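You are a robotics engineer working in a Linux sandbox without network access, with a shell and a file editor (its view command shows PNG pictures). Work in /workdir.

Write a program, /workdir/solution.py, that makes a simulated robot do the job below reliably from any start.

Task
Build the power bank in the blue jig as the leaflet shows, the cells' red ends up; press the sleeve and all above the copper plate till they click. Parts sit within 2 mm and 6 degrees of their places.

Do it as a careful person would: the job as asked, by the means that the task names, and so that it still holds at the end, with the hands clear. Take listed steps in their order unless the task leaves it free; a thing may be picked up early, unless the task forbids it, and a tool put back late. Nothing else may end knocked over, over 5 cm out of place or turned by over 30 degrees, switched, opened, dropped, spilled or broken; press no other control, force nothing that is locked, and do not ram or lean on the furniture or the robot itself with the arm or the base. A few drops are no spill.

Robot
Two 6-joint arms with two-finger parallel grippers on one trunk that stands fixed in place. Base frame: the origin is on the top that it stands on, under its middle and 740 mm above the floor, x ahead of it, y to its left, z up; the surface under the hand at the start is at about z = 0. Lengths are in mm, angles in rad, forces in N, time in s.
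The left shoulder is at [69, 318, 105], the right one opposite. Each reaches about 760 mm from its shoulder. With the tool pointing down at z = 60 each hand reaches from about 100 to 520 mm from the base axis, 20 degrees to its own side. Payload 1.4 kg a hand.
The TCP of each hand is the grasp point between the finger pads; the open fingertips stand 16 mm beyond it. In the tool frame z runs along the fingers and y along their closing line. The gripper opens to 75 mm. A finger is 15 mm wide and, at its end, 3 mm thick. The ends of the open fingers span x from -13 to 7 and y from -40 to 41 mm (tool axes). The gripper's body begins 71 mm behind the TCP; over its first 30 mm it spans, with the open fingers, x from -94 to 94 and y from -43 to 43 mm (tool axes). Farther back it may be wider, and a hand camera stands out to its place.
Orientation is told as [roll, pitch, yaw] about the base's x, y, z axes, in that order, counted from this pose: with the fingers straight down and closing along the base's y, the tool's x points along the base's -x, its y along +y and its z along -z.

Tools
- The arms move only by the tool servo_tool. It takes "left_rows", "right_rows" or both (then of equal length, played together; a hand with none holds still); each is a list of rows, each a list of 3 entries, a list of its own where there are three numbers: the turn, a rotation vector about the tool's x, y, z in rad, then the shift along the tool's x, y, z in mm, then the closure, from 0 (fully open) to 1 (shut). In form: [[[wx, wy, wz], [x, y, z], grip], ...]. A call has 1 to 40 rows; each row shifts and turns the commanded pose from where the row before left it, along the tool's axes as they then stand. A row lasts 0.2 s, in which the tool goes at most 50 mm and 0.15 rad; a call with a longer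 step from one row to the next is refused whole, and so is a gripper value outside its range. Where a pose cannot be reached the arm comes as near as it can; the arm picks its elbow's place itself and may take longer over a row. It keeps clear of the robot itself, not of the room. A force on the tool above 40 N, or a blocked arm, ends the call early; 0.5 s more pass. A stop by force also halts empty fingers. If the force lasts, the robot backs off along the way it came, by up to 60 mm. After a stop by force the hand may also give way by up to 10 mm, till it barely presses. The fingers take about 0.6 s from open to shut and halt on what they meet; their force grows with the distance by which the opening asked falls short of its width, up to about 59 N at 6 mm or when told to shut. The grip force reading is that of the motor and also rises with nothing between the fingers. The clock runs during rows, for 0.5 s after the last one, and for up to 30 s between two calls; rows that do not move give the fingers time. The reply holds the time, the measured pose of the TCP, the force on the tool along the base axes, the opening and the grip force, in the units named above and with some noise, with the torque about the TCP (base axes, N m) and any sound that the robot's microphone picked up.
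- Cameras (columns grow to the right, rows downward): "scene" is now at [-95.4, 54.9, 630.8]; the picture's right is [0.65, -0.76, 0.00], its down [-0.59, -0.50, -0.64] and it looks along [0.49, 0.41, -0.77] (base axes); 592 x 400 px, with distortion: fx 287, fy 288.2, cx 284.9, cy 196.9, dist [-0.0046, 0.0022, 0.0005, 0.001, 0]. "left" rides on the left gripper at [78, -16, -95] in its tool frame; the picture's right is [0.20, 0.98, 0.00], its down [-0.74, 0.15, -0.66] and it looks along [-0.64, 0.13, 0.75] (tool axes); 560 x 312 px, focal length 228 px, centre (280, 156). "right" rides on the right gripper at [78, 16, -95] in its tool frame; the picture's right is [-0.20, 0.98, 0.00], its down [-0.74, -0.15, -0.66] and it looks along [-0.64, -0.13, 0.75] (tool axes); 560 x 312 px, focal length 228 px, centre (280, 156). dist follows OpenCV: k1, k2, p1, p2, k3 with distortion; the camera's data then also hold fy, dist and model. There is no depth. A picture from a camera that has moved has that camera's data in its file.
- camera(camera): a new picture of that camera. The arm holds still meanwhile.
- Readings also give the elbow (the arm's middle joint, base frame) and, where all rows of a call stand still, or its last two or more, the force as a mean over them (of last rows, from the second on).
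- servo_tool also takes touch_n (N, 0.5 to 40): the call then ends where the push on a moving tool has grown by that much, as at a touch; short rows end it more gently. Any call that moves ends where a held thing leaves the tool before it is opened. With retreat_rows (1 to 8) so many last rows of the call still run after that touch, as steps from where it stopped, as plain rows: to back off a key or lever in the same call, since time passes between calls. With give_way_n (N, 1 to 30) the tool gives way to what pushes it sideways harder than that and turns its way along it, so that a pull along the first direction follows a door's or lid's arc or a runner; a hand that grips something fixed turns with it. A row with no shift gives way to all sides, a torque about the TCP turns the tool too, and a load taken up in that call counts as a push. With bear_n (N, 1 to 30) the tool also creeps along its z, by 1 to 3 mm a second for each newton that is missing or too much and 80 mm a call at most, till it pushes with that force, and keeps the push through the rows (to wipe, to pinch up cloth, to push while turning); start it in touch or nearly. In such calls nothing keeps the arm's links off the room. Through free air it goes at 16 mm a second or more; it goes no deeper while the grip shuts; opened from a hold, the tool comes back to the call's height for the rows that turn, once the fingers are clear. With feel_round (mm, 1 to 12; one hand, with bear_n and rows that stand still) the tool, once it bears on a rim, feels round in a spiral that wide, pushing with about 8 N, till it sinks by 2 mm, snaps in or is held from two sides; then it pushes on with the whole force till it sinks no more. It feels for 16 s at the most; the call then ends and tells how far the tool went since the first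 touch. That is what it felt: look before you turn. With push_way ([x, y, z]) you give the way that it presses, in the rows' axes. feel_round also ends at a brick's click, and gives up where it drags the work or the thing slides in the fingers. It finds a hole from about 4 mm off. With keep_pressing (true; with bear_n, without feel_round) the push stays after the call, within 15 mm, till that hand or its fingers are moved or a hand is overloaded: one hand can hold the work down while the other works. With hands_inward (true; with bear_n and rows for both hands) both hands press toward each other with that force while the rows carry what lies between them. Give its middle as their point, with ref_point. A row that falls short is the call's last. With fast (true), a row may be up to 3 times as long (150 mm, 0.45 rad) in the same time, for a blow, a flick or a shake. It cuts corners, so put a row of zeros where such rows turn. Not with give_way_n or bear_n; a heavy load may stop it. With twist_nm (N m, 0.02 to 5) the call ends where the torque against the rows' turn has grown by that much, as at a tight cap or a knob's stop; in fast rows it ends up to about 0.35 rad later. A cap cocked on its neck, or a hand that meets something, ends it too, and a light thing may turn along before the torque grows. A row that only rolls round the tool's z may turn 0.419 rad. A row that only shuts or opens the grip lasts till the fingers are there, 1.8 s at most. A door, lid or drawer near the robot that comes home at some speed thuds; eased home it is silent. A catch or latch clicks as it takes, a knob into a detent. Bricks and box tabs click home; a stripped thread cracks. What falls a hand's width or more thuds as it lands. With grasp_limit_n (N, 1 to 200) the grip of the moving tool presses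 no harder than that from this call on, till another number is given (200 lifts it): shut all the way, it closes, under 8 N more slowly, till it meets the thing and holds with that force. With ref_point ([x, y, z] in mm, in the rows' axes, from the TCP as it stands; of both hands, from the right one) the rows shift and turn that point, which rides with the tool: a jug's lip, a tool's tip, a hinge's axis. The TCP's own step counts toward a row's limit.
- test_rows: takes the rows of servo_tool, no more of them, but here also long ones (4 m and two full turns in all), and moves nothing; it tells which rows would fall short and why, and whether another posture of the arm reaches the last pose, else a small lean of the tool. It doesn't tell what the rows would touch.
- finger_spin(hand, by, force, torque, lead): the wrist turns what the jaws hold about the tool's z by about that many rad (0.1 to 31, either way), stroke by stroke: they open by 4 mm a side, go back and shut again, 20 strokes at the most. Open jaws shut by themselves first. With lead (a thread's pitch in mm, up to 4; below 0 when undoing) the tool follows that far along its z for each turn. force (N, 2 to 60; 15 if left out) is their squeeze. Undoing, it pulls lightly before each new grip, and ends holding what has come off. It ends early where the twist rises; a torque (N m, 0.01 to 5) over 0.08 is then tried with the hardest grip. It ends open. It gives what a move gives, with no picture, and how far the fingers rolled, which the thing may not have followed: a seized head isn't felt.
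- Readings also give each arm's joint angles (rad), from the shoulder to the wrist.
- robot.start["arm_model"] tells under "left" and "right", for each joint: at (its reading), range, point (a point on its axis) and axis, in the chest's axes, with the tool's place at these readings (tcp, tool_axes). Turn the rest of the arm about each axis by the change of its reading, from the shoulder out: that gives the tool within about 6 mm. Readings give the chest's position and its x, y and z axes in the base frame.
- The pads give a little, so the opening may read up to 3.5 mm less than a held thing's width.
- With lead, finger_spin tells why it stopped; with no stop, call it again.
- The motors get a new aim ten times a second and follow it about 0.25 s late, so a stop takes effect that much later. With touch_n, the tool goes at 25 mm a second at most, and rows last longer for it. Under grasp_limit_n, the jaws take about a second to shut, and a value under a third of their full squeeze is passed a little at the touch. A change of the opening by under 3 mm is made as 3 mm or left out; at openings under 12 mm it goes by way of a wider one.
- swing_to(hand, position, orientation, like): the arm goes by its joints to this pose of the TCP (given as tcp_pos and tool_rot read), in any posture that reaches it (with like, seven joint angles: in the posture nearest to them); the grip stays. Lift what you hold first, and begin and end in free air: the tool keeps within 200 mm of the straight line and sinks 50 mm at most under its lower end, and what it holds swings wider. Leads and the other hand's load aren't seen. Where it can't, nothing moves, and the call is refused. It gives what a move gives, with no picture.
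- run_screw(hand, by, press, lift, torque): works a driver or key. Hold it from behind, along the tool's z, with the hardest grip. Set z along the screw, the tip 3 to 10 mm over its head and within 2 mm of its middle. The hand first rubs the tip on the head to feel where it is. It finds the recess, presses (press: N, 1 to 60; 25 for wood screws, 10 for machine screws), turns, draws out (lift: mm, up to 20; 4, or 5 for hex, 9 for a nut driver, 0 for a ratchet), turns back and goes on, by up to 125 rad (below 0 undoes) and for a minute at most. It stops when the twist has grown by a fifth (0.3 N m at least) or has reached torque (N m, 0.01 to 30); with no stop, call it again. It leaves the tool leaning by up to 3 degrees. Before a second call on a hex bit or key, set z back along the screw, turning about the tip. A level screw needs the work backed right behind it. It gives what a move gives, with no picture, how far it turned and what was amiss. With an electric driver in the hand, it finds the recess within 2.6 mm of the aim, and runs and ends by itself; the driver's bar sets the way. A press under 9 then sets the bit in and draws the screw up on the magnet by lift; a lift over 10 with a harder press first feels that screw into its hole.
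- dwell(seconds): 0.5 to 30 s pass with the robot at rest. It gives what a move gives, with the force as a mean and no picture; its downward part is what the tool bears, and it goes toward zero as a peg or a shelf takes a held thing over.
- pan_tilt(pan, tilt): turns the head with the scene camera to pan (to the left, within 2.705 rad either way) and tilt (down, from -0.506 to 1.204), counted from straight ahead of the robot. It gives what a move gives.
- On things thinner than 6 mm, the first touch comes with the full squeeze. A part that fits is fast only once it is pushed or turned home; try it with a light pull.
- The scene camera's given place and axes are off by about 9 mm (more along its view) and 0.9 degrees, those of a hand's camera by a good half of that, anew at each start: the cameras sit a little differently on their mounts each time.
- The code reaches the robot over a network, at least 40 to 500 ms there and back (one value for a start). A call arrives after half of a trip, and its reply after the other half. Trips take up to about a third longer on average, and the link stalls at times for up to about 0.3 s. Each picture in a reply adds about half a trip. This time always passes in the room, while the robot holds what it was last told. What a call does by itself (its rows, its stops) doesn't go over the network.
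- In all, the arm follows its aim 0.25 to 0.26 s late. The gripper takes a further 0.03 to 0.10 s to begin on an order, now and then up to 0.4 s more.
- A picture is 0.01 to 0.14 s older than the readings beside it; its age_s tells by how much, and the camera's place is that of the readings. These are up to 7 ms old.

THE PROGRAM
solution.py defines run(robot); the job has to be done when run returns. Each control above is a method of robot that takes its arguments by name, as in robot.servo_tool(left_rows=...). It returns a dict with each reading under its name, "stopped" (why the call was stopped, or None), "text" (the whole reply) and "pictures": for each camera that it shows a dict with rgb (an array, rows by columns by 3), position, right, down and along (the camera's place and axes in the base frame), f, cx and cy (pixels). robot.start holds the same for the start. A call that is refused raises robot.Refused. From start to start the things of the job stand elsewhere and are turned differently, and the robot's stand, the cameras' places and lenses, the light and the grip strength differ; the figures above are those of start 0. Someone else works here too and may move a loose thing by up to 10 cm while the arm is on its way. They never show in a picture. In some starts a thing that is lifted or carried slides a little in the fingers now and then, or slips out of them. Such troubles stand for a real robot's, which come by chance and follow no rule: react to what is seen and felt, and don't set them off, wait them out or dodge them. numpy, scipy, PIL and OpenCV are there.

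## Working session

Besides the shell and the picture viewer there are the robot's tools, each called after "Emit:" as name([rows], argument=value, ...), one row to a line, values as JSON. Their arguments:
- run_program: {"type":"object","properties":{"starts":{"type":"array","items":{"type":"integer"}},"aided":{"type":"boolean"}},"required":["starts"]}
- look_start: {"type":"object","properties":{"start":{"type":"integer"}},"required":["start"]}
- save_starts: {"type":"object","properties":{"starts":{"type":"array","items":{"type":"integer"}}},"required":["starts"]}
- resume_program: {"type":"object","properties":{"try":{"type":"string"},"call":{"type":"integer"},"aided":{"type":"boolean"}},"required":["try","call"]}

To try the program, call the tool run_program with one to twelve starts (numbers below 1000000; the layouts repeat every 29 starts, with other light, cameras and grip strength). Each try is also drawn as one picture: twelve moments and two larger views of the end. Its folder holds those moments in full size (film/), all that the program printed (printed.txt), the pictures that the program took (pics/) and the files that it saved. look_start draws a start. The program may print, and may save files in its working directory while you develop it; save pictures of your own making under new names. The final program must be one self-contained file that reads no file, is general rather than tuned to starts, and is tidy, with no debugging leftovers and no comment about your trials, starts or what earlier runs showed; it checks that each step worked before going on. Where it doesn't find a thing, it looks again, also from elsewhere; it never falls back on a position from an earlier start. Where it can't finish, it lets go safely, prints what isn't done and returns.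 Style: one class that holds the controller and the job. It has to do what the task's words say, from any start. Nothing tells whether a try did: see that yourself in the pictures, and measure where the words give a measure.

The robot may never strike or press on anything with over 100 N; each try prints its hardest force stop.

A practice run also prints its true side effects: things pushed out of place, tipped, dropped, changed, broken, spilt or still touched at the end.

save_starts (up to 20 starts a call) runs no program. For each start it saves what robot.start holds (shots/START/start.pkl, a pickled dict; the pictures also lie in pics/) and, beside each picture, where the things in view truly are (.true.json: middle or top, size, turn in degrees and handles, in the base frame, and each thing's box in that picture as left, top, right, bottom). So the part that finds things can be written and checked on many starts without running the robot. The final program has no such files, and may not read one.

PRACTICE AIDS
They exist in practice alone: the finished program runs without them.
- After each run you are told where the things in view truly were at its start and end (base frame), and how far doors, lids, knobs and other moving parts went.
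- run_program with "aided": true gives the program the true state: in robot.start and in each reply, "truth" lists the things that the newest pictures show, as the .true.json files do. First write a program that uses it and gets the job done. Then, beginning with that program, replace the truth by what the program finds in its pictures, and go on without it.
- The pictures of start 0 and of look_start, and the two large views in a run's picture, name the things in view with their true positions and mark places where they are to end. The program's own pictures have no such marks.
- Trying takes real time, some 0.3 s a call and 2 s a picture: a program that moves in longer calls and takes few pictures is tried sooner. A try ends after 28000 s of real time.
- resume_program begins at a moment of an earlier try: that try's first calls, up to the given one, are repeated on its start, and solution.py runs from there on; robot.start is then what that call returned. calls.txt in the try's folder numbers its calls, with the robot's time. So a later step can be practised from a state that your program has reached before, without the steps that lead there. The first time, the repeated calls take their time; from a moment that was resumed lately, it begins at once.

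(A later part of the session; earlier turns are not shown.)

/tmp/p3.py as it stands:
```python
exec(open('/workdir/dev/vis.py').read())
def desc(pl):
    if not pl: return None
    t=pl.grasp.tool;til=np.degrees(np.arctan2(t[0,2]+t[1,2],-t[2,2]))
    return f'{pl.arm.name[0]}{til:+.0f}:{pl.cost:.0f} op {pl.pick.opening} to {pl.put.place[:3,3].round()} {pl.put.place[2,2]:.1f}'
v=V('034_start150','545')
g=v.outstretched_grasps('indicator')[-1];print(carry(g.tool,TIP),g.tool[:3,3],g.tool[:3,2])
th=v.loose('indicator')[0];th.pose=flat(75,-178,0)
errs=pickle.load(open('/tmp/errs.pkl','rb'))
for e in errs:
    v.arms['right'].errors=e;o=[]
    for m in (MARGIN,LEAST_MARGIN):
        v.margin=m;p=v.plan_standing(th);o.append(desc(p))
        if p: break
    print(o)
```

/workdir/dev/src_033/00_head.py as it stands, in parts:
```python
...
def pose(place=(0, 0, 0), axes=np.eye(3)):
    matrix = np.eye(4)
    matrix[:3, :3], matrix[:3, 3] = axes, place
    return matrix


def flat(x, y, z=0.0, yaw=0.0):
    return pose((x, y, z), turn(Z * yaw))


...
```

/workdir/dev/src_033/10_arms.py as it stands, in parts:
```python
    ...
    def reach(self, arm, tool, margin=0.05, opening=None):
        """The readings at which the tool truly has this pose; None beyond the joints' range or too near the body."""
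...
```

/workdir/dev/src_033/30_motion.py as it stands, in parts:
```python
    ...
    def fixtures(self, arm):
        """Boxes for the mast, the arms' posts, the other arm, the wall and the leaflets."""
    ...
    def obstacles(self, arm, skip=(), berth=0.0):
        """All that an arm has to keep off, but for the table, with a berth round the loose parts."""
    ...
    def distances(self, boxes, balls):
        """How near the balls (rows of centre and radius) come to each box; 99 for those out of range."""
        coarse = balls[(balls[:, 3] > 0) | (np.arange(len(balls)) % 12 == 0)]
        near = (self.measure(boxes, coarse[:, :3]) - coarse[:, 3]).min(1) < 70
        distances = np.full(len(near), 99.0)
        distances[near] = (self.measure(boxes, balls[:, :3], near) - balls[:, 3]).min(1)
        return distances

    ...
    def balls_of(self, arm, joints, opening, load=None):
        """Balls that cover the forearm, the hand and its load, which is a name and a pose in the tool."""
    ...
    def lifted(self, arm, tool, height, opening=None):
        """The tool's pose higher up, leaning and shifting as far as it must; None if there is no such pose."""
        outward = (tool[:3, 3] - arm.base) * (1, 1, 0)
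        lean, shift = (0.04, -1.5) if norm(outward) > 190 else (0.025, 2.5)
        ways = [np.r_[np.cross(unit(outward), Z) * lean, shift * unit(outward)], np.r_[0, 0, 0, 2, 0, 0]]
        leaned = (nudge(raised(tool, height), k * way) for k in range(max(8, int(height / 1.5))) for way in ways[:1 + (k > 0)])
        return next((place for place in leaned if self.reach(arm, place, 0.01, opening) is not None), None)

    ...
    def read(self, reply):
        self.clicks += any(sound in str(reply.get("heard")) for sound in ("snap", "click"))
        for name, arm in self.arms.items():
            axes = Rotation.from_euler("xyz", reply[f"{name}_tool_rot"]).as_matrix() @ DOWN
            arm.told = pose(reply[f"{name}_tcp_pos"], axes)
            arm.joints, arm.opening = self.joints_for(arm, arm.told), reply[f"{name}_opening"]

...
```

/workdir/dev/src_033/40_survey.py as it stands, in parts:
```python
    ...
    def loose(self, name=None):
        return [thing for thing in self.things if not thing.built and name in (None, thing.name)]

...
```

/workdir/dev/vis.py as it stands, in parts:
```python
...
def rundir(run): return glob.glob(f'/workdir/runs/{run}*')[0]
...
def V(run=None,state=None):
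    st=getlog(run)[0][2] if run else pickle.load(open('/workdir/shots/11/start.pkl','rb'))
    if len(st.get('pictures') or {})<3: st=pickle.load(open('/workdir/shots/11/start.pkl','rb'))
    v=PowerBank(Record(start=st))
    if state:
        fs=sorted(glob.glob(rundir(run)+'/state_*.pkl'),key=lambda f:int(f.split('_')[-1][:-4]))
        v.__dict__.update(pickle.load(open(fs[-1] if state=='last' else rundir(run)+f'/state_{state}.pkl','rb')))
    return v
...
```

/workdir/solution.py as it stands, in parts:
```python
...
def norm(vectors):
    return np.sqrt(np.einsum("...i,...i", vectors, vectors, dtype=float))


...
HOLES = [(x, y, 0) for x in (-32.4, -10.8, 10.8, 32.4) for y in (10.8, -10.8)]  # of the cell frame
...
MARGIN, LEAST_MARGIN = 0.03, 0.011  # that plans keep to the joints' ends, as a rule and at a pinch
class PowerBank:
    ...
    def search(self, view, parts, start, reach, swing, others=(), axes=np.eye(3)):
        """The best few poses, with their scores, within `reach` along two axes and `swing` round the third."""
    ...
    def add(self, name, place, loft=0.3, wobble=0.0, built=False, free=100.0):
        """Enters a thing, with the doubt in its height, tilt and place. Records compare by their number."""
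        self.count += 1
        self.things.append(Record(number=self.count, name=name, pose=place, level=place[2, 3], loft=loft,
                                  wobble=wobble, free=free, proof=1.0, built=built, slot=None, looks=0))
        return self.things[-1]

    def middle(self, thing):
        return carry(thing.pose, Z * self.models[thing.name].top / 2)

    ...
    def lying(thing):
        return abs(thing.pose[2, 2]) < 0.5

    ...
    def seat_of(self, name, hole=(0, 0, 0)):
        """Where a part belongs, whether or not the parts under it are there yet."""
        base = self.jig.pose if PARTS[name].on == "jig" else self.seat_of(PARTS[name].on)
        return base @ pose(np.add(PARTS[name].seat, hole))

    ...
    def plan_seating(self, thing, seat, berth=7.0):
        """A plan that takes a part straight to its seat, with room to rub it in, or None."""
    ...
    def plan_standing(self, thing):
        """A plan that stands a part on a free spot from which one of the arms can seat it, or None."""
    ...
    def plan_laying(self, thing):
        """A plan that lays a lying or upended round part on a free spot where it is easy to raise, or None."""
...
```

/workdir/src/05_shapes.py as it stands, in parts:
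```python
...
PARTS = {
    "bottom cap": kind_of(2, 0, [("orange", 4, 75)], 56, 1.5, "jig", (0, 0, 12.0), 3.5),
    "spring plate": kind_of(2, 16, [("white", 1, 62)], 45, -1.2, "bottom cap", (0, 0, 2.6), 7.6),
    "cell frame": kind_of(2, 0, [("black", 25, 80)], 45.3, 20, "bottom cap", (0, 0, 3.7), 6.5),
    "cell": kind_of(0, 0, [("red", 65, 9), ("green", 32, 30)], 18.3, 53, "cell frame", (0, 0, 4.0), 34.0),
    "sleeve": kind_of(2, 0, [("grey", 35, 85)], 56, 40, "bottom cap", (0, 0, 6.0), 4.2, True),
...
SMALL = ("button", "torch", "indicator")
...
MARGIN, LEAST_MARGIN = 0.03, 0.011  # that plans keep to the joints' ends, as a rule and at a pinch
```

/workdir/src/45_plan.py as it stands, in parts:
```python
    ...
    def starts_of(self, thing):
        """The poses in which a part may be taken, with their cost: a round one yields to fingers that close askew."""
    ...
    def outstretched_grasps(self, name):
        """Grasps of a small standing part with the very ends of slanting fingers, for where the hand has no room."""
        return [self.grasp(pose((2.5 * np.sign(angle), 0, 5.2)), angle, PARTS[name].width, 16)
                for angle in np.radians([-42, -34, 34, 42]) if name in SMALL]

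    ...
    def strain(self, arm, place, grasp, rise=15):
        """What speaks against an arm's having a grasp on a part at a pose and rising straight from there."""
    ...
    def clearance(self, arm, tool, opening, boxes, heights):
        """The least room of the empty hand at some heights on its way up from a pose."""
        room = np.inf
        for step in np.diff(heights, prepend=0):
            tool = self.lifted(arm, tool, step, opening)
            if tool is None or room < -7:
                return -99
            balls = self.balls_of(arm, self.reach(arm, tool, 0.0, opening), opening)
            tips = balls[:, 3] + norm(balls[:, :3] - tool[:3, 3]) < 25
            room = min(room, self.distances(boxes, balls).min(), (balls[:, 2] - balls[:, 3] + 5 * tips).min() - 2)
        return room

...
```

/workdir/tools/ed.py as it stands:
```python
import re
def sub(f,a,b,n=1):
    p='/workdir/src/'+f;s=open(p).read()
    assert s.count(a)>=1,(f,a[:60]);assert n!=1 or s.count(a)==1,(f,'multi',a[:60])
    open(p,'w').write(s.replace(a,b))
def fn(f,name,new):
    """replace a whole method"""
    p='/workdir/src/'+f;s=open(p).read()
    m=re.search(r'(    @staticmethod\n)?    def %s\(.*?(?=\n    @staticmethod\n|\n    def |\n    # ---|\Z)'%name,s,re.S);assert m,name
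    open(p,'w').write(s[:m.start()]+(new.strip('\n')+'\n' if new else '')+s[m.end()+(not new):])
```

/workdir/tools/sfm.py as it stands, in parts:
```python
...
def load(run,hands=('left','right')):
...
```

```bash
cd /workdir && cat > /tmp/p5.py <<'E'
exec(open('/workdir/dev/vis.py').read())
v=V('034_start150','545');arm=v.arms['right']
th=v.loose('indicator')[0];th.pose=flat(75,-178,0)
errs=pickle.load(open('/tmp/errs.pkl','rb'));v.margin=LEAST_MARGIN
for i in (1,13):
  arm.errors=errs[i];boxes=v.obstacles(arm);print(arm.errors[:6].round(3),arm.errors[10:13].round(1))
  for g in v.outstretched_grasps('indicator')[2:]:
    for c,pl in v.starts_of(th):
        s=v.strain(arm,pl,g)
        if s<99:
            tool=pl@g.tool;t=tool;o=[]
            for h in (2.5,7.5,15,30,30):
                t=v.lifted(arm,t,h,27)
                if t is None: o.append(None);break
                b=v.balls_of(arm,v.reach(arm,t,0,27),27);d=v.distances(boxes,b);o.append((int(d.argmin()),round(d.min()),round((b[:,2]-b[:,3]).min())))
            print(i,c,round(s,1),round(v.clearance(arm,tool,27,boxes,(2.5,10,25,55,85)),1),o)
print(len(v.fixtures(arm)),len(v.walls))
E
python /tmp/p5.py | head -30
```

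```text
[-0.01  0.01 -0.   -0.04  0.   -0.05] [-17.5   2.    4.6]
1 0 3.4 3.5 [(30, 3, 4), (30, 5, 12), (30, 16, 27), (30, 45, 57), (17, 69, 85)]
1 10 4.1 -2.5 [(30, 3, 0), (30, 3, 7), (30, 13, 22), (30, 42, 52), (0, 99, 84)]
1 10 3.0 -2.5 [(30, 3, 0), (30, 3, 7), (66, 13, 22), (66, 33, 52), (17, 61, 82)]
1 0 3.3 3.5 [(30, 3, 4), (30, 5, 12), (30, 16, 27), (1, 34, 57), (1, 51, 86)]
1 10 3.5 -2.5 [(30, 3, 0), (30, 3, 7), (1, 12, 24), (1, 23, 54), (1, 40, 83)]
1 10 3.8 -2.5 [(30, 3, 0), (30, 3, 7), (30, 13, 22), (30, 42, 52), (1, 62, 83)]
1 0 4.0 -99 [(30, 4, -9), (30, 4, -2), (30, 15, 13), (75, 40, 52), (66, 68, 83)]
1 10 4.6 -99 [(30, 3, -16), (30, 3, -8), (30, 12, 7), (30, 46, 52), (0, 99, 83)]
1 10 3.7 -99 [(57, -6, -16), (57, -5, -8), (57, 0, 7), (75, 22, 45), (66, 60, 80)]
1 0 3.9 -99 [(30, 4, -9), (30, 4, -2), (1, 15, 13), (1, 28, 53), (1, 50, 84)]
1 10 4.1 -99 [(1, 0, -16), (1, 2, -8), (1, 7, 7), (1, 20, 50), (1, 42, 82)]
1 10 4.4 -99 [(30, 3, -16), (30, 3, -8), (30, 12, 7), (1, 38, 49), (1, 57, 81)]
[ 0.01 -0.    0.01 -0.04  0.04 -0.02] [-5.3  3.6  5. ]
13 0 3.0 3.5 [(30, 3, 4), (30, 5, 12), (30, 16, 27), (1, 34, 57), (1, 51, 86)]
13 10 2.8 -2.5 [(30, 3, 0), (30, 3, 7), (30, 13, 22), (30, 42, 52), (1, 61, 83)]
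13 10 3.3 -2.5 [(30, 3, 0), (30, 3, 7), (30, 13, 22), (1, 23, 52), (1, 37, 83)]
13 10 3.4 -99 [(57, -5, -16), (57, -4, -8), (66, 2, 9), (66, 16, 39), (66, 59, 80)]
13 0 3.6 -99 [(30, 4, -9), (30, 4, -2), (1, 15, 13), (1, 27, 51), (1, 49, 84)]
13 10 4.9 -99 [(1, 0, -16), (1, 2, -8), (1, 7, 7), (1, 20, 47), (1, 41, 82)]
13 10 3.5 -99 [(30, 3, -16), (30, 3, -8), (30, 12, 7), (1, 37, 46), (1, 56, 81)]
13 10 4.6 -99 [(1, -3, -16), (1, -1, -8), (1, 3, 7), (1, 12, 47), (1, 28, 82)]
18 5
```

```bash
cd /workdir && python - <<'E'
exec(open('tools/ed.py').read())
sub('45_plan.py','''            if tool is None or room < -7:
                return -99
''','''            if tool is None or room < -7:
                return min(room, -5)
''')
sub('45_plan.py','''pose((2.5 * np.sign(angle), 0, 5.2)), angle, PARTS[name].width, 16)
                for angle in np.radians([-42, -34, 34, 42]) if name in SMALL]''','''pose((2.5 * np.sign(angle), 0, 6)), angle, PARTS[name].width, 16)
                for angle in np.radians([-42, 33]) if name in SMALL]''')
E
python tools/build.py; python /tmp/p3.py
```

```text
2506 lines
[2.5 0.  6. ] [12.6   0.   19.71] [-0.54  0.   -0.84]
['r-32:41 op 27 to [ 150. -119.    0.] 1.0']
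[None, 'r-33:42 op 31 to [ 150. -164.    0.] 1.0']
['r-16:15 op 37 to [ 150. -164.    0.] 1.0']
['r-16:17 op 37 to [ 150. -164.    0.] 1.0']
['r-24:35 op 27 to [ 150. -119.    0.] 1.0']
['r-16:15 op 37 to [ 150. -119.    0.] 1.0']
['r-16:16 op 37 to [ 150. -164.    0.] 1.0']
['r+0:14 op 31 to [ 150. -119.    0.] 1.0']
['r-24:19 op 37 to [ 150. -119.    0.] 1.0']
['r-16:15 op 37 to [ 150. -119.    0.] 1.0']
['r-16:17 op 37 to [ 150. -164.    0.] 1.0']
['r-16:16 op 37 to [ 150. -164.    0.] 1.0']
[None, 'r-32:27 op 37 to [ 150. -119.    0.] 1.0']
[None, 'r-33:41 op 31 to [ 150. -164.    0.] 1.0']
['r-24:34 op 27 to [ 150. -119.    0.] 1.0']
[None, 'r-24:35 op 27 to [ 150. -119.    0.] 1.0']
['r-16:15 op 37 to [ 150. -164.    0.] 1.0']
[None, 'r-24:36 op 27 to [ 150. -164.    0.] 1.0']
['r-24:20 op 37 to [ 150. -119.    0.] 1.0']
['r-16:17 op 37 to [ 150. -164.    0.] 1.0']
```

```bash
cd /workdir && cat > tools/plan4.py <<'E'
"""plan4.py RUN...: plan all parts of a surveyed state under other arm errors; print the hard ones"""
exec(open('/workdir/dev/vis.py').read())
import re,glob
E=[]
for d in sorted(glob.glob('/workdir/runs/03[04]_*')):
    f=sorted(glob.glob(d+'/state_*.pkl'),key=lambda s:int(re.search(r'_(\d+).pkl',s).group(1)))[-2]
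    E.append({k:a.errors for k,a in pickle.load(open(f,'rb'))['arms'].items()})
def best(v,th,seat):
    for m in (MARGIN,LEAST_MARGIN):
        v.margin=m
        for tag,f in (('',lambda:v.plan_seating(th,seat)),('s',lambda:v.plan_standing(th)),('l',lambda:v.plan_laying(th))):
            p=f()
            if p: return p.cost+100*(m<MARGIN)+(0 if tag=='' or v.lying(th) else 15),f'{tag}{"!"*(m<MARGIN)}{p.cost:.0f}'
    return 999,'NONE'
for run in sys.argv[1:]:
    n=re.search(r'MARK (\d+) surveyed',open(rundir(run)+'/log.txt').read()).group(1)
    v=V(run,n);own={k:a.errors for k,a in v.arms.items()};print(run,int(run.split('start')[1])%29,flush=True)
    for k in PARTS:
        for hole in (HOLES if k=='cell' else [(0,0,0)]):
            ths=sorted(v.loose(k),key=lambda t:norm(v.middle(t)-v.jig.pose[:3,3]));seat=v.seat_of(k,hole)
            if ths:
                th=ths[0]
                for a in v.arms.values(): a.errors=own[a.name]
                c,s=best(v,th,seat);o=[s]
                if c>15:
                    for e in E[1::3]:
                        for a in v.arms.values(): a.errors=e[a.name]
                        o.append(best(v,th,seat)[1])
                    print('   ',k,v.middle(th).round(),'lying'*int(v.lying(th)),*o,flush=True)
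                v.things.remove(th)
            v.stack.append(v.add(k,seat,built=True))
E
cp solution.py /tmp/sol_mc.py; head -12 dev/vis.py; ls -d runs/0{28,29,30,34}_* | sed 's/runs.//' | awk -F start '{print $2%29, $0}' | sort -n | awk '{a[$1]=$2} END{for(k in a) printf "%s:%s ",k,a[k]}'
```

```text
import sys,pickle,numpy as np,cv2,glob,os,time
exec(''.join(open(f).read() for f in sorted(glob.glob('/workdir/src/[0-9]*.py'))))
np.set_printoptions(precision=2,suppress=True,linewidth=170)
I4=np.eye(4)
VERB=[0]
def _say(self,*a):
    if VERB[0]: print(*[round(float(x),2) if isinstance(x,(float,np.floating)) else x for x in a])
PowerBank.say=_say;PowerBank.show=lambda *a:None;PowerBank.mark=lambda s,t:None
def rundir(run): return glob.glob(f'/workdir/runs/{run}*')[0]
class _P(dict):
    def __getitem__(s,k): return cv2.imdecode(s['png'],1) if k=='rgb' and dict.get(s,'rgb') is None else dict.__getitem__(s,k)
def getlog(run):
0:034_start145 1:034_start146 2:034_start147 3:030_start148 4:030_start120 5:034_start150 6:030_start122 7:030_start123 8:030_start124 9:030_start125 10:034_start155 11:034_start156 12:034_start157 13:034_start158 14:030_start130 15:034_start160 16:034_start161 17:028_start75 18:028_start47 19:030_start135 26:030_start142 
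```

```bash
cd /workdir && (nohup nice -n 19 python tools/plan4.py 034_start145 034_start146 034_start147 030_start148 030_start120 034_start150 030_start122 030_start123 030_start124 030_start125 034_start155 034_start156 034_start157 034_start158 030_start130 034_start160 034_start161 030_start135 030_start142 > /tmp/mc1.txt 2>&1 &) ; sleep 1
```

```text
(no output)
```

Emit:
run_program(starts=[162,163,165,166,167,168,169,170,172,173], aided=true)

```text
start 162: the program ran to its end; ended at 111 s after 39 calls; force stops 0; side effects: none; picture: runs/035_start162/film.png
truly, at the start (base frame, mm): bottom cap middle [372.0, 4.0, 5.0], turned -83.0 degrees; spring plate middle [312.0, -140.0, 18.0], turned -89.0 degrees; cell frame middle [361.0, 152.0, 38.0], turned -88.0 degrees; round cell middle [76.0, 137.0, 33.0], turned -141.0 degrees; round cell middle [443.0, -49.0, 33.0], turned 107.0 degrees; round cell middle [485.0, 10.0, 33.0], turned -121.0 degrees; round cell middle [358.0, 275.0, 33.0], turned -157.0 degrees; round cell middle [205.0, 128.0, 33.0], turned 133.0 degrees; round cell middle [443.0, 8.0, 33.0], turned 171.0 degrees; round cell middle [132.0, 180.0, 33.0], turned -178.0 degrees; round cell middle [177.0, 289.0, 33.0], turned -21.0 degrees; copper contact plate middle [390.0, -138.0, 21.0], turned -89.0 degrees; outer sleeve middle [447.0, 155.0, 33.0], turned -79.0 degrees; charging board middle [468.0, -136.0, 21.0], turned -89.0 degrees; charge indicator middle [372.0, -255.0, 14.0], turned -104.0 degrees; torch module middle [124.0, -187.0, 6.0], turned 156.0 degrees
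truly, at the end (base frame, mm): bottom cap middle [372.0, 4.0, 5.0], turned -83.0 degrees; spring plate middle [312.0, -140.0, 18.0], turned -89.0 degrees; cell frame middle [361.0, 152.0, 38.0], turned -88.0 degrees; round cell middle [76.0, 137.0, 33.0], turned -141.0 degrees; round cell middle [443.0, -49.0, 33.0], turned 107.0 degrees; round cell middle [485.0, 10.0, 33.0], turned -121.0 degrees; round cell middle [358.0, 275.0, 33.0], turned -157.0 degrees; round cell middle [205.0, 128.0, 33.0], turned 133.0 degrees; round cell middle [443.0, 8.0, 33.0], turned 171.0 degrees; round cell middle [132.0, 180.0, 33.0], turned -178.0 degrees; copper contact plate middle [390.0, -138.0, 21.0], turned -89.0 degrees; outer sleeve middle [447.0, 155.0, 33.0], turned -79.0 degrees; charging board middle [468.0, -136.0, 21.0], turned -89.0 degrees; charge indicator middle [372.0, -255.0, 14.0], turned -104.0 degrees; torch module middle [124.0, -187.0, 6.0], turned 156.0 degrees; button cap middle [345.0, -203.0, 13.0], turned 10.0 degrees
~~~~~~^^^^^
  File "solution.py", line 1112, in park
    if np.abs(arm.joints - PARK).max() > 0.05 and not (arm.studied and self.travel(arm, PARK)):
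              ~~~~~~~~~~~^~~~~~
TypeError: unsupported operand type(s) for -: 'NoneType' and 'float'

start 163: the program ran to its end; ended at 1300 s after 712 calls; force stops 0; side effects: none; picture: runs/035_start163/film.png
truly, at the start (base frame, mm): bottom cap middle [336.0, -91.0, 5.0], turned -89.0 degrees; spring plate middle [296.0, -224.0, 18.0], turned -111.0 degrees; cell frame middle [419.0, 53.0, 38.0], turned 18.0 degrees; round cell middle [167.0, -100.0, 33.0], turned -27.0 degrees; round cell middle [171.0, -13.0, 33.0], turned 179.0 degrees; round cell middle [164.0, 158.0, 33.0], turned -164.0 degrees; round cell middle [488.0, 185.0, 33.0], turned -63.0 degrees; round cell middle [473.0, 127.0, 33.0], turned 126.0 degrees; round cell middle [131.0, 22.0, 33.0], turned -139.0 degrees; round cell middle [343.0, 119.0, 33.0], turned 31.0 degrees; round cell middle [114.0, -102.0, 33.0], turned -105.0 degrees; copper contact plate middle [369.0, -252.0, 21.0], turned -111.0 degrees; outer sleeve middle [404.0, 175.0, 33.0], turned 90.0 degrees; charging board middle [442.0, -280.0, 21.0], turned -111.0 degrees; charge indicator middle [233.0, -280.0, 11.0], turned 78.0 degrees; torch module middle [139.0, -152.0, 6.0], turned 113.0 degrees
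truly, at the end (base frame, mm): bottom cap middle [260.0, -90.0, 17.0], turned -90.0 degrees; cell frame middle [260.0, -90.0, 54.0], turned 90.0 degrees; round cell middle [271.0, -58.0, 52.0], turned -37.0 degrees; round cell middle [250.0, -58.0, 52.0], turned 87.0 degrees; round cell middle [249.0, -79.0, 52.0], turned -147.0 degrees; copper contact plate middle [260.0, -91.0, 90.0], turned -90.0 degrees; outer sleeve middle [260.0, -90.0, 52.0], turned 90.0 degrees; charging board middle [260.0, -91.0, 97.0], turned -90.0 degrees; charge indicator middle [260.0, -66.0, 100.0], turned -108.0 degrees; torch module middle [268.0, -96.0, 100.0], turned 130.0 degrees; button cap middle [250.0, -102.0, 101.0], turned -171.0 degrees
The power bank is built.

start 165: the program ran to its end; ended at 1139 s after 585 calls; force stops 0; side effects: none; picture: runs/035_start165/film.png
truly, at the start (base frame, mm): bottom cap middle [357.0, 140.0, 5.0], turned 12.0 degrees; spring plate middle [129.0, -22.0, 18.0], turned -94.0 degrees; cell frame middle [67.0, 116.0, 38.0], turned 173.0 degrees; round cell middle [361.0, 214.0, 33.0], turned -149.0 degrees; round cell middle [364.0, 52.0, 33.0], turned 110.0 degrees; round cell middle [161.0, 160.0, 33.0], turned -39.0 degrees; round cell middle [344.0, 329.0, 33.0], turned -151.0 degrees; round cell middle [340.0, 425.0, 33.0], turned -55.0 degrees; round cell middle [456.0, 229.0, 33.0], turned 162.0 degrees; round cell middle [209.0, 62.0, 33.0], turned -116.0 degrees; copper contact plate middle [206.0, -27.0, 21.0], turned -94.0 degrees; outer sleeve middle [452.0, 325.0, 33.0], turned -89.0 degrees; charging board middle [284.0, -33.0, 21.0], turned -94.0 degrees; charge indicator middle [472.0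, -73.0, 6.0], turned 11.0 degrees; torch module middle [387.0, -120.0, 6.0], turned -18.0 degrees; button cap middle [159.0, 62.0, 5.0], turned 42.0 degrees
truly, at the end (base frame, mm): charge indicator middle [472.0, -73.0, 6.0], turned 11.0 degrees; torch module middle [387.0, -120.0, 6.0], turned -18.0 degrees; rubber keymat middle [318.0, -268.0, 18.0], turned -90.0 degrees; circuit parts rest middle [204.0, -62.0, 8.0], turned -94.0 degrees; keypad circuit board middle [398.0, -305.0, 17.0], turned -90.0 degrees; housing parts rest middle [320.0, -305.0, 8.0], turned -90.0 degrees; front housing middle [240.0, -305.0, 20.0], turned -90.0 degrees; display module middle [318.0, -344.0, 18.0], turned -90.0 degrees; power bank leaflet middle [625.0, 106.0, 133.0], turned -90.0 degrees; middle frame middle [355.0, -490.0, 5.0], turned -90.0 degrees; battery door middle [435.0, -490.0, 4.0], turned -90.0 degrees; keypad phone leaflet middle [604.0, -490.0, 133.0], turned -90.0 degrees
~~~~~~^^^^^
  File "solution.py", line 1112, in park
    if np.abs(arm.joints - PARK).max() > 0.05 and not (arm.studied and self.travel(arm, PARK)):
              ~~~~~~~~~~~^~~~~~
TypeError: unsupported operand type(s) for -: 'NoneType' and 'float'

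start 166: the program ran to its end; ended at 1498 s after 771 calls; force stops 0; side effects: none; picture: runs/035_start166/film.png
truly, at the start (base frame, mm): bottom cap middle [349.0, 82.0, 5.0], turned 174.0 degrees; spring plate middle [233.0, -99.0, 18.0], turned -89.0 degrees; cell frame middle [7.0, 98.0, 38.0], turned -24.0 degrees; round cell middle [85.0, 160.0, 33.0], turned -163.0 degrees; round cell middle [281.0, 319.0, 33.0], turned 132.0 degrees; round cell middle [363.0, 220.0, 33.0], turned 112.0 degrees; round cell middle [365.0, 168.0, 33.0], turned -164.0 degrees; round cell middle [259.0, 80.0, 33.0], turned 85.0 degrees; round cell middle [128.0, 161.0, 33.0], turned -144.0 degrees; round cell middle [96.0, -58.0, 33.0], turned 57.0 degrees; round cell middle [258.0, 0.0, 33.0], turned 12.0 degrees; copper contact plate middle [310.0, -98.0, 21.0], turned -89.0 degrees; outer sleeve middle [413.0, 385.0, 33.0], turned 127.0 degrees; charging board middle [388.0, -97.0, 21.0], turned -89.0 degrees; charge indicator middle [136.0, -150.0, 6.0], turned -109.0 degrees; top cap middle [117.0, 36.0, 13.0], turned 90.0 degrees
truly, at the end (base frame, mm): copper contact plate middle [210.0, 60.0, 90.0], turned -89.0 degrees; outer sleeve middle [210.0, 60.0, 52.0], turned 90.0 degrees; charging board middle [210.0, 60.0, 97.0], turned -90.0 degrees; charge indicator middle [210.0, 85.0, 100.0], turned -72.0 degrees; torch module middle [218.0, 55.0, 100.0], turned -23.0 degrees; button cap middle [200.0, 49.0, 101.0], turned -10.0 degrees; top cap middle [210.0, 60.0, 94.0], turned -90.0 degrees
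The power bank is built.

start 167: the program ran to its end; ended at 1021 s after 568 calls; force stops 0; side effects: none; picture: runs/035_start167/film.png
truly, at the start (base frame, mm): bottom cap middle [354.0, 120.0, 5.0], turned -94.0 degrees; spring plate middle [227.0, -34.0, 18.0], turned -97.0 degrees; cell frame middle [371.0, 261.0, 38.0], turned -84.0 degrees; round cell middle [188.0, 142.0, 33.0], turned -74.0 degrees; round cell middle [119.0, 108.0, 33.0], turned 158.0 degrees; round cell middle [317.0, 239.0, 33.0], turned -72.0 degrees; round cell middle [121.0, -2.0, 33.0], turned 65.0 degrees; round cell middle [170.0, 201.0, 33.0], turned -115.0 degrees; round cell middle [365.0, 360.0, 33.0], turned 72.0 degrees; round cell middle [345.0, 434.0, 33.0], turned -52.0 degrees; copper contact plate middle [305.0, -43.0, 21.0], turned -97.0 degrees; outer sleeve middle [455.0, 329.0, 33.0], turned -98.0 degrees; charging board middle [382.0, -52.0, 21.0], turned -97.0 degrees; charge indicator middle [328.0, -142.0, 14.0], turned -8.0 degrees; torch module middle [469.0, -28.0, 6.0], turned -90.0 degrees; button cap middle [493.0, 19.0, 5.0], turned 97.0 degrees
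truly, at the end (base frame, mm): bottom cap middle [260.0, 110.0, 17.0], turned -90.0 degrees; copper contact plate middle [260.0, 109.0, 90.0], turned -90.0 degrees; outer sleeve middle [260.0, 110.0, 52.0], turned 90.0 degrees; charging board middle [260.0, 109.0, 97.0], turned -90.0 degrees; charge indicator middle [260.0, 134.0, 100.0], turned 9.0 degrees; torch module middle [268.0, 104.0, 101.0], turned -120.0 degrees; button cap middle [250.0, 98.0, 101.0], turned 38.0 degrees; top cap middle [260.0, 110.0, 94.0], turned -90.0 degrees; port cover middle [260.0, 79.0, 107.0], turned 90.0 degrees
The power bank is built.

start 168: the program ran to its end; ended at 1185 s after 582 calls; force stops 0; side effects: none; picture: runs/035_start168/film.png
truly, at the start (base frame, mm): bottom cap middle [476.0, -207.0, 5.0], turned -91.0 degrees; spring plate middle [241.0, -237.0, 18.0], turned -91.0 degrees; cell frame middle [415.0, 242.0, 38.0], turned 42.0 degrees; round cell middle [132.0, 37.0, 33.0], turned -157.0 degrees; round cell middle [136.0, -30.0, 33.0], turned -160.0 degrees; round cell middle [86.0, 101.0, 33.0], turned -7.0 degrees; round cell middle [169.0, -67.0, 9.0], turned -84.0 degrees; round cell middle [347.0, -139.0, 33.0], turned 54.0 degrees; round cell middle [147.0, 139.0, 33.0], turned 161.0 degrees; round cell middle [432.0, 17.0, 33.0], turned -146.0 degrees; round cell middle [260.0, -8.0, 33.0], turned -46.0 degrees; copper contact plate middle [319.0, -238.0, 21.0], turned -91.0 degrees; outer sleeve middle [434.0, 111.0, 33.0], turned 83.0 degrees; charging board middle [397.0, -239.0, 21.0], turned -91.0 degrees; charge indicator middle [469.0, -284.0, 6.0], turned 177.0 degrees; torch module middle [119.0, -193.0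, 6.0], turned -154.0 degrees
truly, at the end (base frame, mm): cell frame middle [260.0, -90.0, 54.0], turned -90.0 degrees; round cell middle [250.0, -79.0, 52.0], turned -165.0 degrees; round cell middle [271.0, -79.0, 52.0], turned -122.0 degrees; round cell middle [249.0, -101.0, 52.0], turned -53.0 degrees; round cell middle [249.0, -122.0, 52.0], turned 174.0 degrees; round cell middle [250.0, -58.0, 52.0], turned 14.0 degrees; round cell middle [271.0, -101.0, 52.0], turned 168.0 degrees; round cell middle [271.0, -122.0, 52.0], turned 172.0 degrees; round cell middle [271.0, -58.0, 52.0], turned -56.0 degrees; copper contact plate middle [260.0, -90.0, 90.0], turned -91.0 degrees; outer sleeve middle [260.0, -90.0, 52.0], turned 90.0 degrees; charging board middle [260.0, -90.0, 97.0], turned -91.0 degrees; charge indicator middle [261.0, -65.0, 100.0], turned -143.0 degrees; torch module middle [268.0, -95.0, 100.0], turned -112.0 degrees; button cap middle [250.0, -101.0, 101.0], turned -159.0 degrees; top cap middle [260.0, -90.0, 94.0], turned -90.0 degrees
The power bank is built.

start 169: the program ran to its end; ended at 1244 s after 649 calls; force stops 0; side effects: none; picture: runs/035_start169/film.png
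truly, at the start (base frame, mm): bottom cap middle [343.0, 81.0, 5.0], turned -90.0 degrees; spring plate middle [292.0, -90.0, 18.0], turned -98.0 degrees; cell frame middle [400.0, 342.0, 38.0], turned -11.0 degrees; round cell middle [525.0, 235.0, 33.0], turned 103.0 degrees; round cell middle [437.0, 263.0, 33.0], turned -119.0 degrees; round cell middle [332.0, 250.0, 33.0], turned 62.0 degrees; round cell middle [169.0, 149.0, 33.0], turned 125.0 degrees; round cell middle [401.0, 147.0, 33.0], turned -42.0 degrees; round cell middle [89.0, 109.0, 33.0], turned -28.0 degrees; round cell middle [165.0, 239.0, 9.0], turned 90.0 degrees; round cell middle [468.0, 191.0, 33.0], turned -155.0 degrees; copper contact plate middle [369.0, -101.0, 21.0], turned -98.0 degrees; outer sleeve middle [319.0, 432.0, 33.0], turned 166.0 degrees; charging board middle [446.0, -112.0, 21.0], turned -98.0 degrees; charge indicator middle [51.0, -112.0, 6.0], turned -98.0 degrees; torch module middle [275.0, -159.0, 14.0], turned 160.0 degrees
truly, at the end (base frame, mm): copper contact plate middle [260.0, 61.0, 90.0], turned -91.0 degrees; outer sleeve middle [260.0, 60.0, 52.0], turned 90.0 degrees; charging board middle [260.0, 61.0, 97.0], turned -91.0 degrees; charge indicator middle [261.0, 86.0, 100.0], turned -93.0 degrees; torch module middle [268.0, 55.0, 100.0], turned 169.0 degrees; button cap middle [250.0, 50.0, 101.0], turned 70.0 degrees; top cap middle [260.0, 60.0, 94.0], turned -90.0 degrees; rubber keymat middle [318.0, -318.0, 18.0], turned -90.0 degrees; front housing middle [240.0, -355.0, 20.0], turned -90.0 degrees; display module middle [318.0, -394.0, 18.0], turned -90.0 degrees
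The power bank is built.

start 170: the program ran to its end; ended at 2001 s after 944 calls; force stops 0; side effects: none; picture: runs/035_start170/film.png
truly, at the start (base frame, mm): bottom cap middle [299.0, -164.0, 5.0], turned -80.0 degrees; spring plate middle [181.0, -325.0, 18.0], turned -84.0 degrees; cell frame middle [373.0, 117.0, 38.0], turned 93.0 degrees; round cell middle [107.0, 60.0, 33.0], turned -165.0 degrees; round cell middle [150.0, -118.0, 33.0], turned -81.0 degrees; round cell middle [441.0, -322.0, 33.0], turned 118.0 degrees; round cell middle [425.0, -26.0, 33.0], turned -158.0 degrees; round cell middle [22.0, 87.0, 33.0], turned -74.0 degrees; round cell middle [142.0, 210.0, 33.0], turned 16.0 degrees; round cell middle [242.0, -57.0, 33.0], turned -175.0 degrees; round cell middle [116.0, -183.0, 33.0], turned 38.0 degrees; copper contact plate middle [259.0, -317.0, 21.0], turned -84.0 degrees; outer sleeve middle [310.0, 211.0, 33.0], turned 0.0 degrees; charging board middle [336.0, -309.0, 21.0], turned -84.0 degrees; button cap middle [133.0, -9.0, 5.0], turned -170.0 degrees; top cap middle [408.0, -121.0, 13.0], turned -106.0 degrees
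truly, at the end (base frame, mm): bottom cap middle [210.0, -140.0, 17.0], turned 90.0 degrees; cell frame middle [209.0, -139.0, 54.0], turned 90.0 degrees; round cell middle [198.0, -172.0, 52.0], turned 146.0 degrees; round cell middle [220.0, -107.0, 52.0], turned -84.0 degrees; round cell middle [220.0, -150.0, 52.0], turned -161.0 degrees; round cell middle [198.0, -129.0, 52.0], turned -124.0 degrees; round cell middle [198.0, -150.0, 52.0], turned -124.0 degrees; round cell middle [220.0, -172.0, 52.0], turned 77.0 degrees; round cell middle [198.0, -107.0, 52.0], turned 119.0 degrees; round cell middle [220.0, -129.0, 52.0], turned -45.0 degrees; copper contact plate middle [209.0, -139.0, 90.0], turned 90.0 degrees; outer sleeve middle [210.0, -140.0, 52.0], turned -90.0 degrees; charging board middle [209.0, -139.0, 97.0], turned -90.0 degrees; charge indicator middle [241.0, -452.0, 11.0], turned -173.0 degrees; torch module middle [115.0, -393.0, 6.0], turned -111.0 degrees; top cap middle [408.0, -121.0, 13.0], turned -106.0 degrees
Not done: button, torch, indicator, top cap, port cover

start 172: the program ran to its end; ended at 1483 s after 761 calls; force stops 0; side effects: none; picture: runs/035_start172/film.png
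truly, at the start (base frame, mm): bottom cap middle [482.0, 277.0, 5.0], turned -3.0 degrees; spring plate middle [231.0, -129.0, 18.0], turned -91.0 degrees; cell frame middle [362.0, 188.0, 38.0], turned -59.0 degrees; round cell middle [209.0, -18.0, 33.0], turned -13.0 degrees; round cell middle [315.0, 322.0, 33.0], turned -124.0 degrees; round cell middle [208.0, 20.0, 33.0], turned 111.0 degrees; round cell middle [361.0, 344.0, 33.0], turned -135.0 degrees; round cell middle [143.0, 234.0, 33.0], turned 44.0 degrees; round cell middle [148.0, 48.0, 33.0], turned -110.0 degrees; round cell middle [311.0, 37.0, 33.0], turned 26.0 degrees; round cell middle [184.0, 193.0, 33.0], turned -40.0 degrees; copper contact plate middle [309.0, -130.0, 21.0], turned -91.0 degrees; outer sleeve middle [453.0, 138.0, 33.0], turned -84.0 degrees; charging board middle [387.0, -131.0, 21.0], turned -91.0 degrees; charge indicator middle [120.0, -21.0, 6.0], turned -48.0 degrees; torch module middle [469.0, -181.0, 6.0], turned -52.0 degrees
truly, at the end (base frame, mm): copper contact plate middle [260.0, 9.0, 90.0], turned -91.0 degrees; outer sleeve middle [260.0, 10.0, 52.0], turned -90.0 degrees; charging board middle [260.0, 9.0, 97.0], turned -90.0 degrees; charge indicator middle [260.0, 34.0, 100.0], turned -68.0 degrees; torch module middle [268.0, 4.0, 100.0], turned -53.0 degrees; button cap middle [250.0, -2.0, 101.0], turned 172.0 degrees; top cap middle [260.0, 10.0, 94.0], turned -89.0 degrees; port cover middle [260.0, -21.0, 107.0], turned -89.0 degrees
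The power bank is built.

start 173: the program ran to its end; ended at 1394 s after 590 calls; force stops 0; side effects: none; picture: runs/035_start173/film.png
truly, at the start (base frame, mm): bottom cap middle [349.0, 34.0, 5.0], turned -92.0 degrees; spring plate middle [205.0, -130.0, 18.0], turned -89.0 degrees; cell frame middle [356.0, 175.0, 38.0], turned -84.0 degrees; round cell middle [183.0, 20.0, 33.0], turned 54.0 degrees; round cell middle [363.0, 339.0, 33.0], turned 11.0 degrees; round cell middle [429.0, -124.0, 33.0], turned -117.0 degrees; round cell middle [95.0, 38.0, 33.0], turned -102.0 degrees; round cell middle [141.0, 220.0, 33.0], turned 123.0 degrees; round cell middle [366.0, 255.0, 33.0], turned -170.0 degrees; round cell middle [271.0, 335.0, 33.0], turned 57.0 degrees; round cell middle [433.0, 254.0, 33.0], turned -138.0 degrees; copper contact plate middle [283.0, -128.0, 21.0], turned -89.0 degrees; outer sleeve middle [453.0, 161.0, 33.0], turned -100.0 degrees; charging board middle [361.0, -127.0, 21.0], turned -89.0 degrees; charge indicator middle [435.0, -298.0, 6.0], turned -146.0 degrees; torch module middle [190.0, -35.0, 6.0], turned -52.0 degrees
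truly, at the end (base frame, mm): bottom cap middle [260.0, 10.0, 17.0], turned -90.0 degrees; cell frame middle [260.0, 10.0, 54.0], turned -90.0 degrees; round cell middle [249.0, 42.0, 52.0], turned -29.0 degrees; copper contact plate middle [260.0, 9.0, 90.0], turned -91.0 degrees; outer sleeve middle [260.0, 10.0, 52.0], turned -90.0 degrees; charging board middle [260.0, 9.0, 97.0], turned -91.0 degrees; charge indicator middle [260.0, 34.0, 100.0], turned -82.0 degrees; torch module middle [268.0, 4.0, 100.0], turned -147.0 degrees; button cap middle [250.0, -1.0, 101.0], turned 180.0 degrees; top cap middle [260.0, 10.0, 94.0], turned -90.0 degrees; rubber keymat middle [318.0, -368.0, 18.0], turned -90.0 degrees; front housing middle [240.0, -405.0, 20.0], turned -90.0 degrees
The power bank is built.
```

```bash
cd /workdir; python tools/sum.py 035_start162 035_start163 035_start165 035_start166 035_start167 035_start168 035_start169 035_start170 035_start172 035_start173 | sed -e 's/cell@[0-9]*: P[lr] r* *c0\.[0-9]* | //g' -e 's/rrrrr/R/g' | cut -c1-1300; for r in 162 165; do grep -A45 Traceback runs/035_start$r/log.txt | grep -v "~~\|^ *\^" | grep -v "^  File" | head -14 | cut -c1-160; done; cat /tmp/mc1.txt
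```

```text
035_start162 end@39: Traceback Traceback ex4 | cpu 36 wall 246 rss 265 
035_start163 surveyed@65: ex16 | bottom cap@119: Pc r AGAIN r AGAIN r c0.51 | spring plate@145: Pp R c0.49 | cell frame@169: Pf rr c0.73 | cell@328: ex1 Pr r c0.49 | sleeve@356: Pl Rpp snap p c0.43 | copper plate@378: Pp c0.65 | board@405: Pr Rpp snap p c0.58 | button@582: SHIFT(butt) Pr pppp AGAIN pppp AGAIN rrrpppp AGAIN SHIFT(butt) SHIFT(butt) Pr Rp snap p c0.76 | torch@613: Pr Rp snap p c0.74 | indicator@644: Pr Rp snap p c0.42 | top cap@676: Pc rrrp snap p c0.72 | port cover@711: Pc R c0.96 p snap p c0.93 | end@712:  | cpu 148 wall 2275 rss 300 
035_start165 surveyed@107: ex36 | bottom cap@130: Pc r c0.54 | spring plate@159: Pp R c0.45 | cell frame@182: Pf r c0.7 | sleeve@358: Pl Rppp snap p c0.41 | copper plate@376: Pp c0.65 | board@407: Pl Rpp snap p c0.57 | button@580: SHIFT(butt) Pl rpppp AGAIN Rpppp AGAIN Rpppp AGAIN SHIFT(butt) SHIFT(butt) Pl Rp snap p c0.78 | end@585: Pl Traceback Traceback | cpu 161 wall 1910 rss 390 
035_start166 surveyed@97: ex31 | bottom cap@123: Pc R c0.5 | spring plate@273: Pp r AGAIN R AGAIN r AGAIN R AGAIN R AGAIN r AGAIN r AGAIN Pp R c0.24 c0.81 | cell frame@296: Pf r c0.64 | sleeve@484: Pl rpp snap p c0.35 | copper plate@505: Pp r c0.73 | board@567: Pr Rpppppppp AGAIN Rp snap p c0.63 | button@624: SHIFT(butt) Pr Rp snap p c0.77 | torch@656: Pl Rp snap p c0.6 | indicator@687: Pl Rp snap p c0.47 | top cap@729: SHIFT(top) Pc Rp snap p c0.65 | port cover@770: Pc R c0.93 p snap p c0.94 | end@771:  | cpu 169 wall 2558 rss 349 
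035_start167 surveyed@59: ex13 | bottom cap@82: Pc r c0.59 | spring plate@108: Pp R c0.52 | cell frame@131: Pf r c0.77 | sleeve@313: Pl Rppp snap p c0.52 | copper plate@335: Pp c0.7 | board@364: Pl Rpp snap p c0.69 | button@422: SHIFT(butt) Pl Rp snap p c0.83 | torch@462: Pl Rpp snap p c0.75 | indicator@495: Pl Rp snap p c0.49 | top cap@522: Pc Rpp snap p c0.81 | port cover@567: Pc R c0.94 pp snap p c0.95 | end@568:  | cpu 119 wall 1732 rss 338 
035_start168 surveyed@51: ex10 | bottom cap@80: Pc rr c0.48 | spring plate@106: Pp R c0.56 | cell frame@128: Pf c0.68 | cell@292: SHIFT(cell) RIVAL MISSED SHIFT(cell) GONE MISSED ex3 Pl r c0.52 | cell@333: SHIFT(cell) Pr r c0.51 | sleeve@361: Pl Rpp snap p c0.4 | copper plate@382: Pp r c0.65 | board@417: Pr Rpp snap p c0.65 | button@463: SHIFT(butt) Pr snap p c0.77 | torch@494: Pr Rp snap p c0.82 | indicator@525: Pr Rp snap p c0.38 | top cap@551: Pc Rp snap p c0.74 | port cover@581: Pc c0.94 p snap p c0.91 | end@582:  | cpu 130 wall 1903 rss 244 
035_start169 surveyed@95: ex29 | bottom cap@155: SHIFT(butt) Pc GONE MISSED ex2 Pc r c0.47 | spring plate@186: Pp R c0.73 c0.88 c0.76 | cell frame@211: Pf rr c0.65 | cell@402: SHIFT(cell) SHIFT(cell) Pl c0.61 | sleeve@428: Pl Rppp snap p c0.38 | copper plate@455: Pp c0.71 | board@484: Pr Rpp snap p c0.64 | button@516: Pl Rp snap p c0.7 | torch@548: Pr Rp snap p c0.77 | indicator@582: ex1 Pr Rpp snap p c0.43 | top cap@610: Pc Rpp snap p c0.69 | port cover@648: Pc R c0.78 ppp snap p c0.94 | end@649:  | cpu 166 wall 2038 rss 335 
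035_start170 surveyed@70: ex19 | bottom cap@179: Pc GONE MISSED ex32 Pc rr c0.7 | spring plate@205: Pp R c0.57 | cell frame@230: Pf c0.76 | cell@378: Pr AGAIN AGAIN r c0.63 | cell@425: ex2 Pr r c0.51 | sleeve@454: Pl Rppp snap p c0.41 | copper plate@477: Pp r c0.7 | board@504: Pr Rpp snap p c0.67 | end@944: SHIFT(butt) SHIFT(butt) SHIFT(butt) SHIFT(butt) SHIFT(butt) SHIFT(butt) SHIFT(butt) SHIFT(butt) SHIFT(butt) SHIFT(butt) SHIFT(butt) SHIFT(butt) SHIFT(butt) SHIFT(butt) SHIFT(butt) SHIFT(butt) SHIFT(butt) SHIFT(butt) SHIFT(butt) SHIFT(butt) | cpu 469 wall 2890 rss 334 
035_start172 surveyed@63: ex14 | bottom cap@89: Pc rrr c0.62 | spring plate@148: SHIFT(cell) SHIFT(cell) Pp R c0.55 | cell frame@172: Pf r c0.83 | cell@366: SHIFT(cell) SHIFT(cell) RIVAL MISSED SHIFT(cell) Pr r c0.54 | sleeve@395: Pl Rppp snap p c0.48 | copper plate@418: Pp c0.73 | board@447: Pr Rpp snap p c0.66 | button@615: SHIFT(butt) Pr pppp AGAIN rpppp AGAIN rrpppp AGAIN SHIFT(butt) SHIFT(butt) Pl Rp snap p c0.82 | torch@647: Pr Rp snap p c0.8 | indicator@678: Pr Rp snap p c0.49 | top cap@723: SHIFT(top) Pc Rp snap p c0.78 | port cover@760: Pc R c0.97 pp snap p c0.94 | end@761:  | cpu 161 wall 2417 rss 285 
035_start173 surveyed@107: ex35 | bottom cap@129: Pc r c0.5 | spring plate@158: Pp R c0.44 | cell frame@182: Pf r c0.68 | sleeve@367: Pl rrrrppp snap p c0.49 | copper plate@387: Pp r c0.68 | board@416: Pr Rpp snap p c0.63 | button@468: SHIFT(butt) Pl R snap p c0.73 | torch@496: Pr rp snap p c0.71 | indicator@527: Pr Rp snap p c0.46 | top cap@552: Pc rpp snap p c0.75 | port cover@589: Pc R c0.86 p snap p c0.91 | end@590:  | cpu 159 wall 2201 rss 364 
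Traceback (most recent call last):
TypeError: unsupported operand type(s) for -: 'NoneType' and 'tuple'

During handling of the above exception, another exception occurred:
Traceback (most recent call last):
TypeError: unsupported operand type(s) for -: 'NoneType' and 'tuple'
034_start145 0
    bottom cap [367. 407.   5.]  16 16 16 16 16 16 16 16
034_start146 1
    bottom cap [356.  48.   5.]  17 17 18 17 17 18 17 18
    button [ 495. -174.    4.] lying s17 s22 s22 s22 s22 s22 s16 s17
    top cap [456.  55.  12.]  s16 s16 s16 s16 s16 s16 s16 s16
034_start147 2
    bottom cap [339.  18.   4.]  19 19 19 18 19 19 19 19
    button [ 466. -150.    4.] lying s16 s16 s15 s15 s15 s16 s15 s15
030_start148 3
    bottom cap [305. -62.   5.]  17 17 17 16 17 17 17 17
    button [ 504. -333.    4.] lying l26 s28 l27 l26 l26 l26 l27 l26
    indicator [192.  76.  12.] lying NONE NONE NONE NONE NONE NONE NONE NONE
    top cap [419. -45.  12.]  s16 s16 s16 s16 s16 s16 s16 s16
030_start120 4
    bottom cap [368. 183.   4.]  18 19 19 19 19 18 19 18
    cell [514. 286.   9.] lying l36 l36 l36 l36 l36 l36 l36 l36
    cell [  2. 145.   9.] lying s28 s28 s28 s28 s28 s28 s28 s28
    port cover [440. -73.  19.]  17 17 17 17 17 17 17 17
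034_start150 5
    bottom cap [348.  61.   5.]  19 19 19 18 19 19 18 19
    button [370. -39.   4.] lying s15 s15 s15 s14 s15 s15 s15 s15
    indicator [152. -10.  35.] lying s16 s16 s16 s15 s16 s16 s15 s15
030_start122 6
    bottom cap [355. 194.   5.]  18 18 18 18 18 18 18 18
    torch [146. 322.   5.]  18 18 18 18 18 18 18 18
030_start123 7
    bottom cap [ 311. -100.    5.]  16 16 16 16 16 16 16 16
    button [ 435. -276.    5.] lying s16 s17 s17 s16 s17 s17 s16 s16
030_start124 8
    bottom cap [354.  -8.   5.]  20 19 19 19 19 19 19 19
030_start125 9
    bottom cap [380. -57.   5.]  16 16 16 16 16 16 16 16
034_start155 10
    bottom cap [ 382. -116.    5.]  19 19 19 18 19 19 19 19
    spring plate [ 175. -252.   17.]  31 30 29 !16 30 29 31 30
    cell [288. 253.  32.]  15 14 14 14 14 15 14 15
    indicator [239.  26.  18.] lying NONE NONE NONE NONE NONE NONE NONE NONE
034_start156 11
    bottom cap [283.   6.   5.]  18 18 18 18 18 18 18 18
    button [ 252. -314.    7.] lying l16 l16 l17 s32 l16 l16 l16 l16
    torch [230. -82.   7.] lying s29 s29 s29 s17 s29 s29 s17 s18
034_start157 12
    bottom cap [372.  -7.   5.]  18 18 18 18 18 18 18 18
    button [ 317. -260.   12.] lying s20 s28 s20 s18 s21 s21 s20 s20
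034_start158 13
    bottom cap [384. -20.   4.]  19 19 19 19 19 19 19 19
    button [387.  -0.   7.] lying s38 s36 s35 s35 s35 s35 s35 s35
    port cover [  92. -251.   20.]  NONE NONE NONE NONE NONE NONE NONE NONE
030_start130 14
    bottom cap [344. 214.   5.]  16 16 16 16 16 16 16 16
    cell [367. 364.   9.] lying l25 l26 l26 l26 l25 l25 l25 l25
    button [409. 139.   5.] lying s24 s33 s24 s24 s33 s30 s24 s24
034_start160 15
    bottom cap [368.  58.   5.]  19 19 19 19 18 19 19 19
    cell [126. 348.  33.]  17 !15 NONE !17 !22 NONE NONE NONE
034_start161 16
    bottom cap [360.  85.   5.]  18 18 18 18 18 18 18 18
    cell [402. 180.   9.] lying NONE NONE NONE NONE NONE NONE NONE NONE
    button [  62. -153.    6.] lying s23 s21 s22 s29 s22 s21 s29 s23
030_start135 19
    bottom cap [359. 125.   5.]  18 18 18 18 18 18 18 18
    cell [ 69. 455.   9.] lying s25 s25 s25 s25 s25 s26 s25 s25
    torch [ 395. -182.    7.] lying s28 s24 s28 s28 s23 s24 s28 s28
    indicator [218. 127.   9.] lying NONE NONE NONE NONE NONE NONE NONE NONE
030_start142 26
    bottom cap [ 347. -126.    5.]  18 18 18 18 18 18 18 18
    spring plate [ 231. -288.   18.]  NONE NONE NONE NONE NONE NONE NONE NONE
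    cell [405. 255.  32.]  16 16 16 16 16 16 16 16
    torch [ 129. -348.    7.]  23 18 24 NONE 21 21 24 24
```

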